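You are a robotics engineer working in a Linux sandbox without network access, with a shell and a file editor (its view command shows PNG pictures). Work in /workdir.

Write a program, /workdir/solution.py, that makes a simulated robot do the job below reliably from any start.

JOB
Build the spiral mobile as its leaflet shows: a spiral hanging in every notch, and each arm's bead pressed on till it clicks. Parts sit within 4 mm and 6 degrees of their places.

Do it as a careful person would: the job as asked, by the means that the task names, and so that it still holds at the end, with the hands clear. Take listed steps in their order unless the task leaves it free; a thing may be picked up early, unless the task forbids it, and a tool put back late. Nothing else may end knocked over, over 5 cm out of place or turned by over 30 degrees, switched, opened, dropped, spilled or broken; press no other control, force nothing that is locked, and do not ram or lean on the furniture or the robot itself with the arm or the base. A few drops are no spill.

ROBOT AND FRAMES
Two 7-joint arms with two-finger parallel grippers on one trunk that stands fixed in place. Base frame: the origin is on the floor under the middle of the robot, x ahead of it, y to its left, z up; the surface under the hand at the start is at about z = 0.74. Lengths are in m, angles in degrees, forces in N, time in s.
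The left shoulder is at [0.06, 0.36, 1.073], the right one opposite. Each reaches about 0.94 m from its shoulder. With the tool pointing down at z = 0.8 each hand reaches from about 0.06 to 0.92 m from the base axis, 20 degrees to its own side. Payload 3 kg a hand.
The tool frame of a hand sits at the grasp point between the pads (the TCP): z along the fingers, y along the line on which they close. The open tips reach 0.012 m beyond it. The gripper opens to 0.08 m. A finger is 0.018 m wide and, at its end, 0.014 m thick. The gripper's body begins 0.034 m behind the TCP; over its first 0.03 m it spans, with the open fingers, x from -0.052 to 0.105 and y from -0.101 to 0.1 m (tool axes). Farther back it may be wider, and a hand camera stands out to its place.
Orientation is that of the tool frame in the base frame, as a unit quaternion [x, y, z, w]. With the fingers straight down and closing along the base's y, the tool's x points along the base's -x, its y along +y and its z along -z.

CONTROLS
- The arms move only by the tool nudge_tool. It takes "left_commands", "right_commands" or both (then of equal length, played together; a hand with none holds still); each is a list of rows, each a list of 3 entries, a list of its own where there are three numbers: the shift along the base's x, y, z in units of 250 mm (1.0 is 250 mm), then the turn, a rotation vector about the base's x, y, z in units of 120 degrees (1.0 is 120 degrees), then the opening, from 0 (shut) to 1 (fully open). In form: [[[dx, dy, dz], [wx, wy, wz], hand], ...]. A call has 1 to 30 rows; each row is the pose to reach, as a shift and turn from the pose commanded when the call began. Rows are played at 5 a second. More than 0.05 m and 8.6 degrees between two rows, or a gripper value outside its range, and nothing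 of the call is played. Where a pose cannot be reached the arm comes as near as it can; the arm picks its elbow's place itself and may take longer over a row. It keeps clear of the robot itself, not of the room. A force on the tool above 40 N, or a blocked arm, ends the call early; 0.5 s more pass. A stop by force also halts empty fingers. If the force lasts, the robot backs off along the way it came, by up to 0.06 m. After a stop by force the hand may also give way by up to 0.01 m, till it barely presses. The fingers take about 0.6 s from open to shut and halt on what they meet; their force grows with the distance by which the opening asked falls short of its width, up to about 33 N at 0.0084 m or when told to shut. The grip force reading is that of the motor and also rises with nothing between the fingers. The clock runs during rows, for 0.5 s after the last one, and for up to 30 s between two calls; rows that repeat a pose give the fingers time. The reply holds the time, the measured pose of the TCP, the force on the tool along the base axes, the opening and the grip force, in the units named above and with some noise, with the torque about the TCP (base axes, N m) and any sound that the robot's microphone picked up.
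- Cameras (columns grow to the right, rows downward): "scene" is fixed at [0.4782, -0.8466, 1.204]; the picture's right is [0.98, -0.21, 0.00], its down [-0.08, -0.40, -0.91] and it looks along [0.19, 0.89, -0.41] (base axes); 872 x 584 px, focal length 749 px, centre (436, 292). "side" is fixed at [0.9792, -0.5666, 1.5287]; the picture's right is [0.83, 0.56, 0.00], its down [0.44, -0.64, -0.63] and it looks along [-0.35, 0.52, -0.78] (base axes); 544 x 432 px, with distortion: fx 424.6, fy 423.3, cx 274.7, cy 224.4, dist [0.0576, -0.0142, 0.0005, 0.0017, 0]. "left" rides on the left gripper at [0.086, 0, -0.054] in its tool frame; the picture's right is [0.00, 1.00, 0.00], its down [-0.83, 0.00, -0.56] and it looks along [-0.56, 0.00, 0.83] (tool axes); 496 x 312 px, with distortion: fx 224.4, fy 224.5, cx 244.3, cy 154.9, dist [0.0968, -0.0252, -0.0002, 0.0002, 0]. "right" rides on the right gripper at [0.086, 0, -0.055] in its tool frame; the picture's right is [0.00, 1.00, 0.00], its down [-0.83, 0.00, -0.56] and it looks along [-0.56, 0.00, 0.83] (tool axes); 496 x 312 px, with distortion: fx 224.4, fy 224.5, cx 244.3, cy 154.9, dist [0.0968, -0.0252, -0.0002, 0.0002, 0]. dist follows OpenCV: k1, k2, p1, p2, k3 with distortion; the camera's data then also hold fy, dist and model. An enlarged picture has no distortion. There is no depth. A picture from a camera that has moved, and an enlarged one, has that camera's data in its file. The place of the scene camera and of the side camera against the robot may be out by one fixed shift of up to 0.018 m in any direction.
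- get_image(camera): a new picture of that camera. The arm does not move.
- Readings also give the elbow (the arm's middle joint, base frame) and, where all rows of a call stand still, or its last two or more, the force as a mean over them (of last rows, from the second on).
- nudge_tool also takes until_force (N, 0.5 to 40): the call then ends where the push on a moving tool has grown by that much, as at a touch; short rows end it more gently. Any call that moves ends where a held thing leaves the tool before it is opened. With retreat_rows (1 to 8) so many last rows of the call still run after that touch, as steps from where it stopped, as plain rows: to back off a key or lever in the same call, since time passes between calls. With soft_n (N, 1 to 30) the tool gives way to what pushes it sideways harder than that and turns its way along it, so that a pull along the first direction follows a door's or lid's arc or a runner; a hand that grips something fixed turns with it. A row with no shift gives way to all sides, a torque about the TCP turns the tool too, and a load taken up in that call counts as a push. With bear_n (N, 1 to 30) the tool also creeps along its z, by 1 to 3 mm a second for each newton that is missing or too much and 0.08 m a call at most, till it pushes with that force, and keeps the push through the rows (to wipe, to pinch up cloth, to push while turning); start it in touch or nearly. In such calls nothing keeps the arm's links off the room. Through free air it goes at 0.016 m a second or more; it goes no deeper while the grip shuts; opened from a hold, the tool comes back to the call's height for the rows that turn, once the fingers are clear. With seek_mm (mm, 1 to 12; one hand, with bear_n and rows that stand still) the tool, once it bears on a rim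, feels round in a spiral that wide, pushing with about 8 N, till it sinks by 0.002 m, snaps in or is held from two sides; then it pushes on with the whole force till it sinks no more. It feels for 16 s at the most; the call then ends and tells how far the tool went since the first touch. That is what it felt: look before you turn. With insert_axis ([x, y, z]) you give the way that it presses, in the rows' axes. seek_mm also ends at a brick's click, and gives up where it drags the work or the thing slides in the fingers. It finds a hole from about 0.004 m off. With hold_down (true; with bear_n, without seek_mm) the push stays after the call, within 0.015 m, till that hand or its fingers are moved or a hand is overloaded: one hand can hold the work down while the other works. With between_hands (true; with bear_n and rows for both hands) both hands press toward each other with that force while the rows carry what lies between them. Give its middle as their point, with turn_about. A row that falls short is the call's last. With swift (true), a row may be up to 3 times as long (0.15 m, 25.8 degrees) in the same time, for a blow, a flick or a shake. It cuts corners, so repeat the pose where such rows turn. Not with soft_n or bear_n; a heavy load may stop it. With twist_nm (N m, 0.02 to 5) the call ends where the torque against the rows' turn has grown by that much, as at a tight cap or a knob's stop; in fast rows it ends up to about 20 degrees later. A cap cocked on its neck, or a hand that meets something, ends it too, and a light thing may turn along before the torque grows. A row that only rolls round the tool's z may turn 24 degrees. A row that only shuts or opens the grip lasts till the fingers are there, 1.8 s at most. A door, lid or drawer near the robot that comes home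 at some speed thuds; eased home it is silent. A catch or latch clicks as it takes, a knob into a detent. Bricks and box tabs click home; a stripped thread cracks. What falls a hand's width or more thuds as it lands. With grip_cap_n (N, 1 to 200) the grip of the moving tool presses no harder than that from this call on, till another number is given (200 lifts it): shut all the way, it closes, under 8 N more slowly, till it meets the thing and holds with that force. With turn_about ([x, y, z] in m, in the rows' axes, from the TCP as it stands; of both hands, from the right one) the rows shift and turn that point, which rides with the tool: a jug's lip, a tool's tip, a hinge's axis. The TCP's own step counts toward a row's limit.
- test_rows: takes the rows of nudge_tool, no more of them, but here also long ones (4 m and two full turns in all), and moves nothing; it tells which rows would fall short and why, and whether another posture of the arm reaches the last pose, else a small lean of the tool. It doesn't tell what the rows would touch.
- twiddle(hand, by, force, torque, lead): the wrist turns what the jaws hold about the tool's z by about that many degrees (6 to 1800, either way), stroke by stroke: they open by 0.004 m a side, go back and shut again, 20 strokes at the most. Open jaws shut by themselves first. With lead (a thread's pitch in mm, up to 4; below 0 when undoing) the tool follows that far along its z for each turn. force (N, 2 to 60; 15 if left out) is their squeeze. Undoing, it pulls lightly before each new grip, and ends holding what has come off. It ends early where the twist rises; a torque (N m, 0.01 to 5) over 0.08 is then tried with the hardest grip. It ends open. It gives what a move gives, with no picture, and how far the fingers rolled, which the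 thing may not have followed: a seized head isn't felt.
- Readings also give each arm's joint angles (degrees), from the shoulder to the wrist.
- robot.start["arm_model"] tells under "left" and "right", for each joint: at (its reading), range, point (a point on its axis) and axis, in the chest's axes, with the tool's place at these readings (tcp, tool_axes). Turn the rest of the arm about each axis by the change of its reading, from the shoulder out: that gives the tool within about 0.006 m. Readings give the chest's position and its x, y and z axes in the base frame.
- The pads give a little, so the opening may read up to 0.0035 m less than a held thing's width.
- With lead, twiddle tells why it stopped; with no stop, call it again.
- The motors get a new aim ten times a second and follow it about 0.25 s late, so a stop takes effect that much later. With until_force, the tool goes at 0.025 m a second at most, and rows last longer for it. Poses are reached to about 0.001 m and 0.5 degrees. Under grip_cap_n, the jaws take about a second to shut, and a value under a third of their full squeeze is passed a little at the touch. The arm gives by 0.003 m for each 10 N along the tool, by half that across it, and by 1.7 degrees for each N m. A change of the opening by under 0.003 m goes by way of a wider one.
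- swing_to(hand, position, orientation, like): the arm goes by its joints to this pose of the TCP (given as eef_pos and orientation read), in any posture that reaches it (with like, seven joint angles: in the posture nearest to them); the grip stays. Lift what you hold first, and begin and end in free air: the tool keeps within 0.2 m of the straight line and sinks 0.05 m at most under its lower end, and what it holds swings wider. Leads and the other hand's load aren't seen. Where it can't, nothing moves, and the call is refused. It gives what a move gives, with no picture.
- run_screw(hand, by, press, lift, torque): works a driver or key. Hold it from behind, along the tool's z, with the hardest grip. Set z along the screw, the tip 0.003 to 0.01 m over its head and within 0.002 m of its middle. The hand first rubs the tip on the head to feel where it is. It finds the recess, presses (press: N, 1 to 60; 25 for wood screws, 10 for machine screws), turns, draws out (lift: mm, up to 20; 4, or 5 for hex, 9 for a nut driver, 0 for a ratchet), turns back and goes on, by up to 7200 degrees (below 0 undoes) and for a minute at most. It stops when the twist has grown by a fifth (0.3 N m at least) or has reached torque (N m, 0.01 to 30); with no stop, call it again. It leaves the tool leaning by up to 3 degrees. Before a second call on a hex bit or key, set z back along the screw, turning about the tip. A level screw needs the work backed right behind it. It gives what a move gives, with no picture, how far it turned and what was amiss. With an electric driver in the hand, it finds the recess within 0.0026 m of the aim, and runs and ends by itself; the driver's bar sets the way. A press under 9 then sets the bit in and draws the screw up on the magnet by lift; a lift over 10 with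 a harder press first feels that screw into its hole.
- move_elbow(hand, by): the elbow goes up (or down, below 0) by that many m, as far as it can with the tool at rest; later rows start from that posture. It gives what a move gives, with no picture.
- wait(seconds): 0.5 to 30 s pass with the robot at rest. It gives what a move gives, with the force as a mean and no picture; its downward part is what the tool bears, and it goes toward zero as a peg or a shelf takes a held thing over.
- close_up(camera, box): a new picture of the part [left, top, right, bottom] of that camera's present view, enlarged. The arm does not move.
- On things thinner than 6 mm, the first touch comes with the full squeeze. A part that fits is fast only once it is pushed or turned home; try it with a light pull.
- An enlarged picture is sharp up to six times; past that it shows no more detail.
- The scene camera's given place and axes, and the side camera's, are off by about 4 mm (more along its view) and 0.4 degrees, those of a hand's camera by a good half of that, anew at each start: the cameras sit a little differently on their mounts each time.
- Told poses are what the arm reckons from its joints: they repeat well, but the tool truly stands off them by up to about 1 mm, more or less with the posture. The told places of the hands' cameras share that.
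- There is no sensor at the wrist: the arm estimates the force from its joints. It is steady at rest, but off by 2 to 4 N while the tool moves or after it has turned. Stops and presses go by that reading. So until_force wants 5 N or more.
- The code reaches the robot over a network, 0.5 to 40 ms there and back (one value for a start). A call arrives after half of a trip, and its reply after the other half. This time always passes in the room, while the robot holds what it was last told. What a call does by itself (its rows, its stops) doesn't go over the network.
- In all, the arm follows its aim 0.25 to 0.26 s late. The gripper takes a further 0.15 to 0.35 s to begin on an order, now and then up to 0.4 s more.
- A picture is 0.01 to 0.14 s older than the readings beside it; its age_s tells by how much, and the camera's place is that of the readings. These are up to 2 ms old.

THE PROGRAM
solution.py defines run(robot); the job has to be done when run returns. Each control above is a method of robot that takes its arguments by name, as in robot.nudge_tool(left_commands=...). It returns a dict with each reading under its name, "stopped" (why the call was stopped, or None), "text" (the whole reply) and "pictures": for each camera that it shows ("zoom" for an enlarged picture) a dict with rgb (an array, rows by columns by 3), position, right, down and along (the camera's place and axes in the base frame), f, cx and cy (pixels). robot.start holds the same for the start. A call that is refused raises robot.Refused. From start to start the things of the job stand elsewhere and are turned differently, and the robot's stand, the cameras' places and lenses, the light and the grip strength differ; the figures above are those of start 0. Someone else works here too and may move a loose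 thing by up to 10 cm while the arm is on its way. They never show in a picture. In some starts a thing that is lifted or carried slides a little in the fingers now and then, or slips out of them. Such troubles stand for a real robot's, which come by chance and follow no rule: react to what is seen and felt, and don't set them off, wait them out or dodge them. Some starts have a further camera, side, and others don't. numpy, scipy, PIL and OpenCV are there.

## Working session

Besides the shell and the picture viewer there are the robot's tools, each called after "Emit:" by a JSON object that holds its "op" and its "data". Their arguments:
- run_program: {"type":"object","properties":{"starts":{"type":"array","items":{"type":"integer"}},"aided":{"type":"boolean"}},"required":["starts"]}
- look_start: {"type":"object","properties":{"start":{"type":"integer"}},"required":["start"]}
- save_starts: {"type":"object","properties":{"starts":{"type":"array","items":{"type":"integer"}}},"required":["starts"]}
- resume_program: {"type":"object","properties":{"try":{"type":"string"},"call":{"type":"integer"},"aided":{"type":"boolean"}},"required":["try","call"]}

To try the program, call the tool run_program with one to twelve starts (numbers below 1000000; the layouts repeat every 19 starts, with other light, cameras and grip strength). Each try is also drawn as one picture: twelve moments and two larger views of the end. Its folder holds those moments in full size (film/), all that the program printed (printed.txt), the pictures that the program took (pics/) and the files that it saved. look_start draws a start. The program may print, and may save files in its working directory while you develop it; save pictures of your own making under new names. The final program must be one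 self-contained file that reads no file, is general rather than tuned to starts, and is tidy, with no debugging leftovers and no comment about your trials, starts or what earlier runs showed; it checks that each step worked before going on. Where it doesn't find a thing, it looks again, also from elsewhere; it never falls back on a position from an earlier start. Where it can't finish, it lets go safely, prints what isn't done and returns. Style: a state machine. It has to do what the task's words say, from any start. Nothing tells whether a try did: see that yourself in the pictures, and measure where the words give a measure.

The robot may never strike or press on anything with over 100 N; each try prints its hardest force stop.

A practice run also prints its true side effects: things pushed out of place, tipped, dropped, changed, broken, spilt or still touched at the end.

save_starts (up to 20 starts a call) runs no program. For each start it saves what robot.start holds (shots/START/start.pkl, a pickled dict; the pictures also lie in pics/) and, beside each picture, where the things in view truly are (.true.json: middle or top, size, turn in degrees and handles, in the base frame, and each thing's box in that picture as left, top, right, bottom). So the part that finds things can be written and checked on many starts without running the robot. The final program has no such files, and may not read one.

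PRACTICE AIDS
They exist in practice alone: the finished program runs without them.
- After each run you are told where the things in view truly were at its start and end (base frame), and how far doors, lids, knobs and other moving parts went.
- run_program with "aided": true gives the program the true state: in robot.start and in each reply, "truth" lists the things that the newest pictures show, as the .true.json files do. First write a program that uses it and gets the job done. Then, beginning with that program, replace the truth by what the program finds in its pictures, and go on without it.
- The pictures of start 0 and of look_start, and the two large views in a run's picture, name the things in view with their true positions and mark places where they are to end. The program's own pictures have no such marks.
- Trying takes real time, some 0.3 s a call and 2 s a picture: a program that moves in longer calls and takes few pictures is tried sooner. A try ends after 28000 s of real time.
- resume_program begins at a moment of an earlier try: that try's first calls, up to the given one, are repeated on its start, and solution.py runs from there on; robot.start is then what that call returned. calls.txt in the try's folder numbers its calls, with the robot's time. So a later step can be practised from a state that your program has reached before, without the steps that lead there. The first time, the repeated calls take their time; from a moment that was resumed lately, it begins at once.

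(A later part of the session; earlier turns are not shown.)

```bash
cd /workdir && ls && wc -l src/*.py && ls tries 2>/dev/null | tail -12
```

```text
__pycache__
dev
pics
runs
shots
solution.py
src
start0
   113 src/a_head.py
   208 src/b_fit.py
   105 src/c_shapes.py
   234 src/d_find.py
   145 src/d_lost.py
   431 src/e_plan.py
   303 src/f_hand.py
   126 src/g_world.py
   549 src/h_work.py
   578 src/i_steps.py
  2792 total
```

```bash
cd /workdir && ls runs | tail -12 && ls runs/038_start76 | head -20 && cat dev/sum.sh && cat dev/mk.sh && cat dev/dev.sh
```

```text
035_start24
035_start29
036_start24
036_start29
037_start57
037_start58
037_start59
037_start61
038_start65
038_start67
038_start76
038_start78
calls.txt
ex004.pkl
ex028.pkl
ex033.pkl
ex088.pkl
ex098.pkl
ex112.pkl
ex113.pkl
f001.jpg
f002.jpg
f003.jpg
f004.jpg
f005.jpg
f006.jpg
f007.jpg
f008.jpg
f009.jpg
f010.jpg
f011.jpg
f012.jpg
#!/bin/bash
# sum.sh RUN : short digest of each start's log
for d in /workdir/runs/$1_start*; do echo "--- $(basename $d) $(grep 'end real' $d/log.txt) | $(grep ' place' $d/log.txt | head -1| cut -c1-70)"; grep "^!!\|Traceback\|Error" $d/log.txt | cut -c1-150 | uniq -c; echo "    rings: $(grep 'ring off' $d/log.txt | awk '{printf "%s ",$3}') relays: $(grep -c '== relay' $d/log.txt) seeks: $(grep -c ' seek<' $d/log.txt)"; done
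#!/bin/bash
cd /workdir; cat "$@" > solution.py; python3 -m py_compile solution.py
#!/bin/bash
# dev.sh [python line appended]
cd /workdir; cat src/*.py dev/tail.py > solution.py; for l in "$@"; do echo "$l" >> solution.py; done; python3 -m py_compile solution.py; python3 -m pyflakes solution.py 2>/dev/null | head
```

```bash
cd /workdir && cat src/a_head.py src/f_hand.py src/g_world.py
```

```text
"""Builds the spiral mobile.

The foot is used as a turntable: the right hand turns it by the hub, so that every arm is worked on
while it points at the robot. All places come from the hand cameras, which are first calibrated on
the robot's own finger pads.
"""
from collections import Counter, namedtuple
from contextlib import contextmanager, suppress
from enum import Enum
from itertools import chain as chained, islice, product

import cv2
import numpy as np
from scipy import ndimage
from scipy.spatial import distance
from scipy.spatial.transform import Rotation

X, Y, Z = np.eye(3)
HANDS = ("left", "right")
SIDE = {"left": 1, "right": -1}

TABLE = 0.74

# Sizes of the parts (m).
FOOT_R, FOOT_H = 0.07, 0.03
SOCKET, SOCKET_DEPTH = 0.0184, 0.024
POST = np.array([0.018, 0.018, 0.178])
HUB = np.array([0.056, 0.056, 0.044])
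HUB_DEPTH, BORE_UP, BORE_R, BORE_DEPTH = 0.020, 0.008, 0.0048, 0.018
ARM_LEN, ARM_R, ARM_LIES = 0.121, 0.004, 0.020
PIN_LEN, PIN_R, NOTCH_R, NOTCH_W = 0.009, 0.002, 0.003, 0.008
NOTCH = {"outer": 0.030, "inner": 0.071}
RING_R, RING_TUBE = 0.01475, 0.00272
COIL_R, COIL_FROM, COIL_TO = 0.014, 0.030, 0.130
BEAD_R, BEAD_LIES = 0.010, 0.007

# The leaflet's outer spirals and beads, counter-clockwise from above.
COLOURS = ("green", "blue", "yellow", "purple")


# ---------------------------------------------------------------- geometry

def unit(v):
    v = np.asarray(v, float)
    return v / (np.linalg.norm(v, axis=-1, keepdims=True) + 1e-12)


def norm(v):
    return float(np.linalg.norm(v))


def turn(vector):
    """Rotation matrix of a rotation vector in degrees."""
    return cv2.Rodrigues(np.radians(np.asarray(vector, float)))[0]


def turn_of(R):
    return np.degrees(Rotation.from_matrix(R).as_rotvec())


def heading(azimuth):
    return np.array([np.cos(np.radians(azimuth)), np.sin(np.radians(azimuth)), 0.0])


def azimuth_of(v):
    return float(np.degrees(np.arctan2(v[1], v[0])))


def wrap(angle, period=360):
    return (angle + period / 2) % period - period / 2


def lean(azimuth, tilt=0.0, camera_ahead=False):
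    """Tool axes with the fingers swung by tilt from straight down toward azimuth."""
    down = np.diag([1.0, -1, -1]) if camera_ahead else np.diag([-1.0, 1, -1])
    return turn(Z * azimuth) @ turn(-Y * tilt) @ down


class Pose:
    """A place and axes; a * b chains them, a(points) carries points out of a's frame."""

    def __init__(self, p=(0, 0, 0), R=None):
        self.p = np.array(p, float)
        self.R = np.eye(3) if R is None else np.array(R, float)

    def __mul__(self, other):
        return Pose(self(other.p), self.R @ other.R)

    def __call__(self, points):
        return np.asarray(points, float) @ self.R.T + self.p

    def inverse(self):
        return Pose(-self.R.T @ self.p, self.R.T)

    def shifted(self, shift):
        return Pose(self.p + shift, self.R)

    def stepped(self, x):
        """Moved by x[:3] and turned by x[3:6] degrees, both in its own axes."""
        return Pose(self(x[:3]), self.R @ turn(x[3:6]))

    def toward(self, other, share):
        return Pose(self.p + (other.p - self.p) * share, turn(turn_of(other.R @ self.R.T) * share) @ self.R)

    @property
    def yaw(self):
        return azimuth_of(self.R[:, 0])


def flat(p, yaw=0.0):
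    return Pose(p, turn(Z * yaw))


# ---------------------------------------------------------------- the hands

OPEN, FREE = 0.08, 0.04
GRIPPED = {"post": (0.014, 0.021), "hub": (0.052, 0.060), "arm": (0.004, 0.0095), "spiral": (0.018, 0.032),
           "bead": (0.015, 0.0215)}


class Trouble(Exception):
    """Something went wrong that a fresh try may mend."""


class Refusal(Trouble):
    """The robot declined a call, and nothing moved."""


class Slip(Trouble):
    """The held part has left the fingers."""


class Detour(Exception):
    """Something else had to be done first, and the step starts anew."""


class Link:
    """The robot with its latest readings, and a count of the clicks that it has heard."""

    def __init__(self, robot):
        self.robot, self.reading, self.clicks = robot, robot.start, 0

    def call(self, control, **arguments):
        try:
            reply = getattr(self.robot, control)(**arguments)
        except self.robot.Refused as refusal:
            raise Refusal(f"{control} was refused: {refusal}")
        if "left_eef_pos" in reply:
            self.reading = reply
        self.clicks += any(line.startswith("heard") and "snap" in line for line in reply["text"].splitlines())
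        return reply


class Hand:
    """One arm with its gripper and camera. What it holds is a Thing whose pose is in the tool's frame."""

    def __init__(self, link, name, last_seen):
        start, self.last_seen = link.reading, last_seen
        self.link, self.name, self.lens = link, name, start["pictures"][name]
        self.chain = Chain(start["arm_model"][name], Pose(start["chest position"], np.array(start["chest axes"]).T))
        self.camera = self.pose.inverse() * camera_of(self.lens)
        self.mount, self.white, self.random = Pose(), np.ones(3), np.random.default_rng(0)
        self.aim, self.held, self.taken_from, self.resting = OPEN, None, None, np.zeros((0, 4))
        self.commanded = self.pose.p

    def read(self, what):
        return np.array(self.link.reading[f"{self.name}_{what}"], float)

    @property
    def pose(self):
        return Pose(self.read("eef_pos"), Rotation.from_quat(self.read("orientation")).as_matrix())

    @property
    def load(self):
        """The held part as it stands in the room."""
        return self.held.at(self.pose * self.held.pose)

    def body(self):
        return np.vstack([self.chain.body(self.read("joint angles"), self.read("opening")), body_of([self.load] if self.held else [])])

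    def look(self, points=None, margin=0.006, mask_fingers=True):
        """A picture from the hand's camera, enlarged around these points."""
        lens, size = self.lens, np.array(self.lens["rgb"].shape[1::-1], float)
        middle, share = size / 2, 1.0
        if points is not None:
            local = (self.pose * self.camera).inverse()(np.atleast_2d(points))
            local = (local[:, None] + margin * corners((-1, 1), (-1, 1), (0,))).reshape(-1, 3)
            rays = np.c_[np.clip(local[:, :2] / np.maximum(local[:, 2:], 0.01), -1.2, 1.2), np.ones(len(local))]
            matrix = np.array([[lens["f"], 0, lens["cx"]], [0, lens.get("fy", lens["f"]), lens["cy"]], [0, 0, 1]])
            pixels = cv2.projectPoints(rays, np.zeros(3), np.zeros(3), matrix, np.array(lens.get("dist", np.zeros(5)), float))[0]
            pixels = np.clip(pixels[:, 0], 0, size)
            share = np.clip(np.max(np.ptp(pixels, axis=0) / size), 1 / 6, 1)
            middle = np.clip((pixels.min(0) + pixels.max(0)) / 2, share * size / 2, size - share * size / 2)
        box = np.clip(np.r_[middle - share * size / 2, middle + share * size / 2], 0, np.r_[size, size])
        picture = self.link.call("close_up", camera=self.name, box=box.tolist())["pictures"]["zoom"]
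        # Moves go by the hand's readings, so the view takes its place from them; the picture gives finer axes.
        tool = Pose(self.pose.p, camera_of(picture).R @ self.camera.R.T)
        return View(picture, tool * self.camera * self.mount, self.white, tool, self.read("opening") if mask_fingers else None)

    def calibrate(self):
        """Finds how the camera truly sits, from the finger pads in its picture. Tells whether it could."""
        self.mount = Pose()
        views = [self.look(self.pose([0.004, side * 0.045, -0.003]), 0.018, False) for side in (1, -1)]
        x, support = fit(pad_outline, [0.0025] * 3 + [0.2] * 3, views)
        if support > 0.7:
            self.mount = Pose().stepped(x)
        return support > 0.7

    def checked(self, reply, commanded):
        """The reply of a move, unless the held part has left the fingers.

        Rows count from the commanded place, about which the reached one scatters; so that place is tracked.
        """
        lag = commanded - self.pose.p
        self.commanded = self.pose.p + lag * (0.7 if norm(lag) < 0.002 and not reply["stopped"] else 0)
        if self.held and self.read("opening") < GRIPPED[self.held.kind][0]:
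            lost = self.load
            self.grip(GRIPPED[lost.kind][1] + 0.014)
            raise Slip(f"the {lost.name} slipped out of the {self.name} hand")
        return reply

    def play(self, steps, **options):
        rows = [[(np.asarray(shift) / 0.25).tolist(), (np.asarray(spin) / 120).tolist(), self.aim / OPEN]
                for shift, spin in steps]
        reply = self.link.call("nudge_tool", **{f"{self.name}_commands": rows}, **options)
        return self.checked(reply, self.commanded + steps[-1][0])

    def step(self, shift, spin=np.zeros(3), pace=0.025, touch=None):
        """Moves on smoothly by a shift and a turn, or till it feels a touch of that force. Gives the last reply."""
        rows = max(norm(shift) / pace, norm(spin) / 4, 2)
        calls = int(np.ceil(rows / 29))
        time = np.linspace(0, 1, int(np.ceil(rows / calls)) + 1)[1:]
        steps = [(shift * share, spin * share) for share in time ** 2 * (3 - 2 * time) / calls]
        for _ in range(calls):
            reply = self.play(steps, **({"until_force": touch} if touch else {}))
            if reply["stopped"]:
                if not touch:
                    raise Trouble(f"the {self.name} hand was stopped on its way")
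                break
        return reply

    def go(self, goal, pace=0.025, touch=None):
        """Goes straight to a pose. Tells whether a touch ended the way before."""
        for _ in range(3):
            shift, spin = goal.p - self.commanded, turn_of(goal.R @ self.pose.R.T)
            if norm(shift) < 0.0006 and norm(spin) < 0.6:
                break
            if self.step(shift, spin, pace, touch)["stopped"]:
                return True
        if norm(goal.p - self.pose.p) > 0.004:
            raise Trouble(f"the {self.name} hand fell short of its aim")
        return False

    def grip(self, opening, force=200):
        if self.held:
            self.last_seen[self.held.name] = self.load.middle
        if opening != self.aim or not opening:
            self.aim, self.held = opening, None
            self.play([(np.zeros(3), np.zeros(3))] * (1 if opening else 3), grip_cap_n=force)

    def press(self, goal):
        """Makes for a place that lies beyond what the work allows, and then eases off till it barely presses."""
        aim, shift = goal, goal - self.commanded
        for _ in range(4):
            if self.step(shift, pace=0.0015, touch=30)["stopped"]:
                break
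            shift = self.pose.p - aim
            if norm(shift) < 0.0012:
                break
            aim = self.pose.p

    def stroke(self, tool, shift):
        """Sets the shut fingertips on what lies just under this pose, and draws them along."""
        self.grip(0, 10)
        self.go(tool.shifted(Z * 0.005))
        try:
            self.step(-Z * 0.014, pace=0.001, touch=5)
            self.step(-Z * 0.0022)
            self.step(shift, pace=0.003)
        finally:
            self.step(Z * 0.006, pace=0.001)
            self.step(Z * 0.08)

    def seek(self, direction, force, width):
        """Feels round for a hole that the held part just missed."""
        return self.play([(np.zeros(3), np.zeros(3))] * 5, bear_n=force, seek_mm=width, insert_axis=direction.tolist())

    def wiggle(self, axis, width):
        """Circles ever wider about a level axis, and comes back."""
        path = circle(np.zeros(3), Z, np.cross(Z, axis), np.linspace(0.4, 1, 25)[:, None] * width, np.arange(25) * 40)[0]
        self.play([(shift, np.zeros(3)) for shift in [*path, np.zeros(3)]])

    def clearance(self, q, obstacles):
        tool, links = self.chain.links(q)
        front = np.vstack([balls(tool.p, 0.013), body_of([self.held.at(tool * self.held.pose)] if self.held else [])])
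        return min(hand_gap(tool, max(self.aim, self.read("opening")), obstacles), links_gap(links, obstacles),
                   gap_between(front, obstacles), np.min(front[:, 2] - front[:, 3]) - TABLE)

    def free_air(self, q, obstacles, level=0.0):
        """The lowest posture straight above this one, and the level, that is well clear of all; or else the clearest."""
        start, first = self.chain.forward(q)[0], self.clearance(q, obstacles)
        best, best_gap = q, first
        for height in np.arange(0.02, 0.27, 0.02):
            low = start.p[2] + height < level + 0.01
            q = self.chain.solve(start.shifted(Z * height), q) if best_gap < FREE or low else None
            gap = -1 if q is None else self.clearance(q, obstacles)
            if gap < min(0.001, first - 0.003):
                break
            if gap > best_gap + 0.002 or (low and gap > FREE):
                best, best_gap = q, gap
        return best

    def detours(self, start, target):
        """Chains of postures from start to target: straight, then raised or swung out, then at random."""
        yield [start, target]
        outward = SIDE[self.name] * self.chain.axes[0, 2]
        for lift, aside in ((10, 0), (20, 0), (10, 15), (32, 0), (22, 25), (0, 25), (35, 40)):
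            for stops in ((0.5,), (0.12, 0.88)):
                detour = np.array([aside * outward, -lift, 0, 0, 0, 0, 0])
                yield [start, *(start + (target - start) * stop + detour for stop in stops), target]
        for spread in np.linspace(8, 30, 150):
            stops = np.sort(self.random.random(self.random.integers(1, 3)))
            yield [start, *(start + (target - start) * stop + self.random.normal(0, spread, 7) for stop in stops), target]

    def carrying_ways(self, start, target, hazard):
        """Chains of postures that keep a load low and over bare table, the best first."""
        a, b = (self.chain.forward(q)[0].p for q in (start, target))
        time = np.linspace(0, 1, 13)[:, None]
        bows = corners(np.linspace(-0.12, 0.12, 7), np.linspace(-0.12, 0.12, 5), (0, 0.05, 0.1))
        paths = [a + (b - a) * time + 4 * time * (1 - time) * bow for bow in bows]
        paths.sort(key=lambda path: hazard(path[1:]) @ np.linalg.norm(np.diff(path, axis=0), axis=1))
        for path, early in product(paths[:60], (1.0, 2.0, 0.5)):
            route = [start]
            for place, share in zip(path[1:-1], time[1:-1, 0] ** early):
                q = start + (target - start) * share
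                q = self.chain.solve(Pose(place, self.chain.forward(q)[0].R), q)
                if q is None or np.max(np.abs(q - route[-1])) > 45:
                    break
                route.append(q)
            else:
                yield route + [target]

    def routes(self, target, obstacles, hazard):
        """Those ways to a posture that keep well clear of the obstacles, and after them the narrower ones."""
        start, narrow = self.read("joint angles"), []
        ends = [(self.chain.forward(q)[0].p, self.clearance(q, obstacles)) for q in (start, target)]
        needed = min([0.012] + [end_gap - 0.002 for _, end_gap in ends])
        for route in chained(self.carrying_ways(start, target, hazard) if self.held else (), self.detours(start, target)):
            if any(self.chain.margin(q) < 6 for q in route[1:-1]):
                continue
            slack = 1.0
            for q in np.vstack([np.linspace(a, b, 2 + int(np.max(np.abs(b - a) * [3, 3, 2, 3, 1.5, 1.5, 1]) / 7))
                                for a, b in zip(route, route[1:])]):
                gap, place = self.clearance(q, obstacles), self.chain.forward(q)[0].p
                wanted = min([0.8 * FREE] + [end_gap - 0.006 + 0.2 * norm(place - end) for end, end_gap in ends])
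                slack = min(slack, gap - wanted)
                if gap < min(needed, wanted):
                    break
            else:
                if slack >= 0:
                    yield route
                else:
                    narrow.append((slack, route))
        yield from (route for _, route in sorted(narrow, key=lambda found: -found[0]))

    def swing_to(self, q):
        tool = self.chain.forward(q)[0]
        reply = self.link.call("swing_to", hand=self.name, position=tool.p.tolist(), like=q.tolist(),
                               orientation=Rotation.from_matrix(tool.R).as_quat().tolist())
        if self.checked(reply, tool.p)["stopped"]:
            raise Trouble(f"the {self.name} hand was stopped on its way")

    def swing(self, route):
        for a, b in zip(route, route[1:]):
            for q in np.linspace(a, b, 2 + int(np.max(np.abs(b - a) / [50, 40, 60, 50, 70, 60, 130])))[1:]:
                self.swing_to(q)

    def glide(self, route):
        """Follows a route slowly, by rows, and sets the elbow right where the robot has chosen another."""
        fine = np.vstack([np.linspace(a, b, 2 + int(np.max(np.abs(b - a))))[1:] for a, b in zip(route, route[1:])])
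        stops, last = [], self.pose
        for q, tool in zip(fine, (self.chain.forward(q)[0] for q in fine)):
            if norm(tool.p - last.p) > 0.016 or norm(turn_of(tool.R @ last.R.T)) > 4.5:
                stops.append(q)
                last = tool
        for piece in np.array_split(stops + [fine[-1]], 1 + len(stops) // 12):
            tools = [self.chain.forward(q)[0] for q in piece]
            if self.play([(tool.p - self.commanded, turn_of(tool.R @ self.pose.R.T)) for tool in tools])["stopped"]:
                raise Trouble(f"the {self.name} hand was stopped on its way")
            if np.max(np.abs(self.read("joint angles") - piece[-1])) > 8:
                self.swing_to(piece[-1])

    def cross_to(self, target, obstacles, hazard):
        """Takes the first clear route that the robot accepts."""
        for refused in range(8):
            routes = list(islice(self.routes(target, obstacles, hazard), refused + 1))
            if routes:
                with suppress(Refusal):
                    return self.glide(routes[-1]) if self.held else self.swing(routes[-1])
            if len(routes) <= refused:
                break
        raise Trouble(f"the {self.name} hand finds no clear way")

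    def travel(self, goal, posture, obstacles, hazard):
        """Goes up into free air, over to the goal in the given posture, and down to it."""
        here, above = self.read("joint angles"), self.free_air(posture, obstacles)
        level = self.chain.forward(above)[0].p[2] if self.held else 0
        rise = self.chain.forward(self.free_air(here, obstacles, level))[0].p[2] - self.chain.forward(here)[0].p[2]
        if rise > 0.01:
            self.step(Z * rise, pace=0.015)
        self.cross_to(above, obstacles, hazard)
        self.go(goal.shifted(Z * (self.pose.p[2] - goal.p[2]) * (above is not posture)))
        if above is not posture and self.go(goal, touch=12):
            raise Trouble(f"the {self.name} hand met something on its way down")


# ---------------------------------------------------------------- what lies where

PARTS = {"post": 1, "hub": 1, "arm": 4, "orange spiral": 4,
         **{f"{colour} {kind}": 1 for colour in COLOURS for kind in ("spiral", "bead")}}
TRUNK = balls(corners((-0.11,), (0,), np.arange(0.75, 1.6, 0.06)), 0.06)
SPINES = {"post": np.linspace(-Z * 0.08, Z * 0.08, 12), "hub": around(np.zeros(3), 0.015, 8),
          "arm": np.linspace(X * 0.012, X * 0.118, 16), "spiral": np.linspace(-X * 0.04, -X * 0.12, 12),
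          "bead": around(np.zeros(3), 0.004, 6)}


class World:
    """The loose parts, the leaflet, the bare table and the mobile, as last seen."""

    def __init__(self):
        self.things, self.feet, self.leaflet, self.mobile, self.floor = [], [], None, None, Floor()
        self.last_seen = {}

    def named(self, name):
        return [thing for thing in self.things if thing.name == name]

    def like(self, thing):
        """The known parts that are this very one."""
        return [old for old in self.named(thing.name) if norm(old.middle - thing.middle) < (
            0.008 if min(old.merit, thing.merit) >= SURE and thing.kind == "arm" else 0.02)]

    def forget(self, thing):
        self.things = [old for old in self.things if old not in self.like(thing)]
        self.last_seen[thing.name] = thing.middle

    def foot(self):
        """The pose of the foot that most pictures agree on, if one was seen."""
        def votes(foot):
            return foot.merit + sum(norm(other.pose.p - foot.pose.p) < 0.01 for other in self.feet) - 2 * abs(foot.pose.p[1])
        return max(self.feet, key=votes).pose if self.feet else None

    def standing(self, mobile=None):
        """The balls of the mobile, widened by its play, and of the leaflet."""
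        mobile = mobile or self.mobile
        body = body_of(mobile.parts() if mobile else [])
        body[:, 3] += np.clip((body[:, 2] - TABLE - FOOT_H) * 0.04, 0, 0.006)
        return np.vstack([body, body_of([self.leaflet] if self.leaflet else [])])

    def obstacles(self, but=None, mobile=None):
        things = [thing for thing in self.things if not but or thing not in self.like(but)]
        return np.vstack([body_of(things), self.standing(mobile), TRUNK])

    def room(self, thing, shift):
        """The distance from a lying part, if shifted so, to all other things and the table's edge."""
        there = body_of([thing]) + np.r_[shift, 0]
        return min(gap_between(there, self.obstacles(thing)), np.min(self.floor.room(there) - there[:, 3]) + 0.006)

    def can_slide(self, thing, shift):
        least = min(self.room(thing, 0 * shift) - 0.001, 0.004)
        return all(self.room(thing, shift * share) > least for share in np.linspace(0.15, 1, 6))

    def hazard(self, points):
        """How bad it would be to drop something at these points."""
        plan = body_of(self.things + self.mobile.parts()) * [1, 1, 0, 1]
        room = np.minimum(self.floor.room(points), np.min(distance.cdist(points * [1, 1, 0], plan[:, :3]) - plan[:, 3], 1))
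        near_edge = np.clip(1 - self.floor.inland(points) / 0.08, 0, 1)
        return 1 + 6 * (points[:, 2] - TABLE) + 3 * np.clip(1 - room / 0.05, 0, 1) + 15 * near_edge ** 2

    def in_sight(self, point, eye, screens):
        if self.leaflet and behind_leaflet(self.leaflet, point, eye):
            return False
        return not screened(point, eye, screens)[0]

    def resting_point(self, point, eye):
        """The point, drawn toward the eye till it is out of the foot and before the leaflet."""
        for far in np.arange(0, 0.1, 0.005):
            at = point + unit(eye - point) * far
            in_foot = norm((at - self.mobile.foot.p)[:2]) < FOOT_R - 0.005 and at[2] < TABLE + FOOT_H + 0.007
            if not in_foot and not (self.leaflet and behind_leaflet(self.leaflet, at, eye)):
                return at
        return point

    def unexplained(self, points):
        """Which points lie over the table and in no known part."""
        plan, free = body_of(self.things), self.floor.inland(points) > 0.002
        free[free] = np.all(distance.cdist(points[free, :2], plan[:, :2]) > plan[:, 3] + 0.003, 1)
        return free

    def take_in(self, view, mapping=False):
        """Brings the list of things up to date with a picture. Gives those that it shows."""
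        classes, eye, screens = Classes(view), view.pose.p, view.screens
        if mapping:
            self.floor.add(classes)
            self.feet += [foot for foot in find_feet(classes) if self.in_sight(foot.pose.p, eye, screens)]
        for leaflet in find_leaflets(classes):
            if self.leaflet is None or leaflet.merit > self.leaflet.merit:
                self.leaflet = leaflet
        if self.mobile and self.mobile.post:
            screens = np.vstack([screens, body_of(self.mobile.parts()[1:]) + [0, 0, 0, 0.004]])
        for thing in list(self.things):
            spine = thing.pose(SPINES[thing.kind])
            if (view.shows(spine).all() and norm(thing.middle - eye) < 0.5 and not screened(spine, eye, screens).any()
                    and classes.share(classes.grey, spine) > 0.8):
                self.forget(thing)
        seen = [thing for finder in FINDERS for thing in finder(classes)
                if 0.36 < thing.middle[0] < 1.0 and abs(thing.middle[1]) < 0.62 and self.in_sight(thing.middle, eye, screens)]
        for thing in seen:
            same = self.like(thing)
            thing.merit *= min(1.0, 0.35 / norm(thing.middle - eye))
            if all(thing.merit > 0.8 * old.merit for old in same):
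                self.things = [old for old in self.things if old not in same] + [thing]
        if self.leaflet and mapping:
            self.things = [thing for thing in self.things if not behind_leaflet(self.leaflet, thing.middle, eye)]
        return seen

    def spots(self, thing, place):
        """Free places to lay a part, clear of the way from the foot to the given place; the nearest first."""
        others = body_of([other for other in self.things if other not in self.like(thing)])
        found, height = [], TABLE + RODS[thing.kind][2]
        for spin in {"bead": (0,), "hub": (0, 30, -30)}.get(thing.kind, range(-150, 181, 30)):
            lying = thing.at(Pose((0, 0, 0), turn(Z * spin) @ thing.pose.R))
            body = body_of([lying]) - np.r_[lying.middle, 0]
            middles = corners(np.arange(0.44, 0.8, 0.02), np.arange(-0.46, 0.47, 0.02), (height,))
            for middle in middles[self.floor.room(middles) > 0.03]:
                there = body + np.r_[middle, 0]
                if np.min(self.floor.room(there) - there[:, 3]) > 0.018 and gap_between(there, others) > 0.022:
                    spot = lying.at(lying.pose.shifted(middle - lying.middle))
                    if not in_the_way(spot, self.mobile.foot.p, place, 0.012):
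                        found.append((norm(middle - thing.middle) + abs(spin) / 600, spot))
        return [spot for _, spot in sorted(found, key=lambda spot: spot[0])]
```

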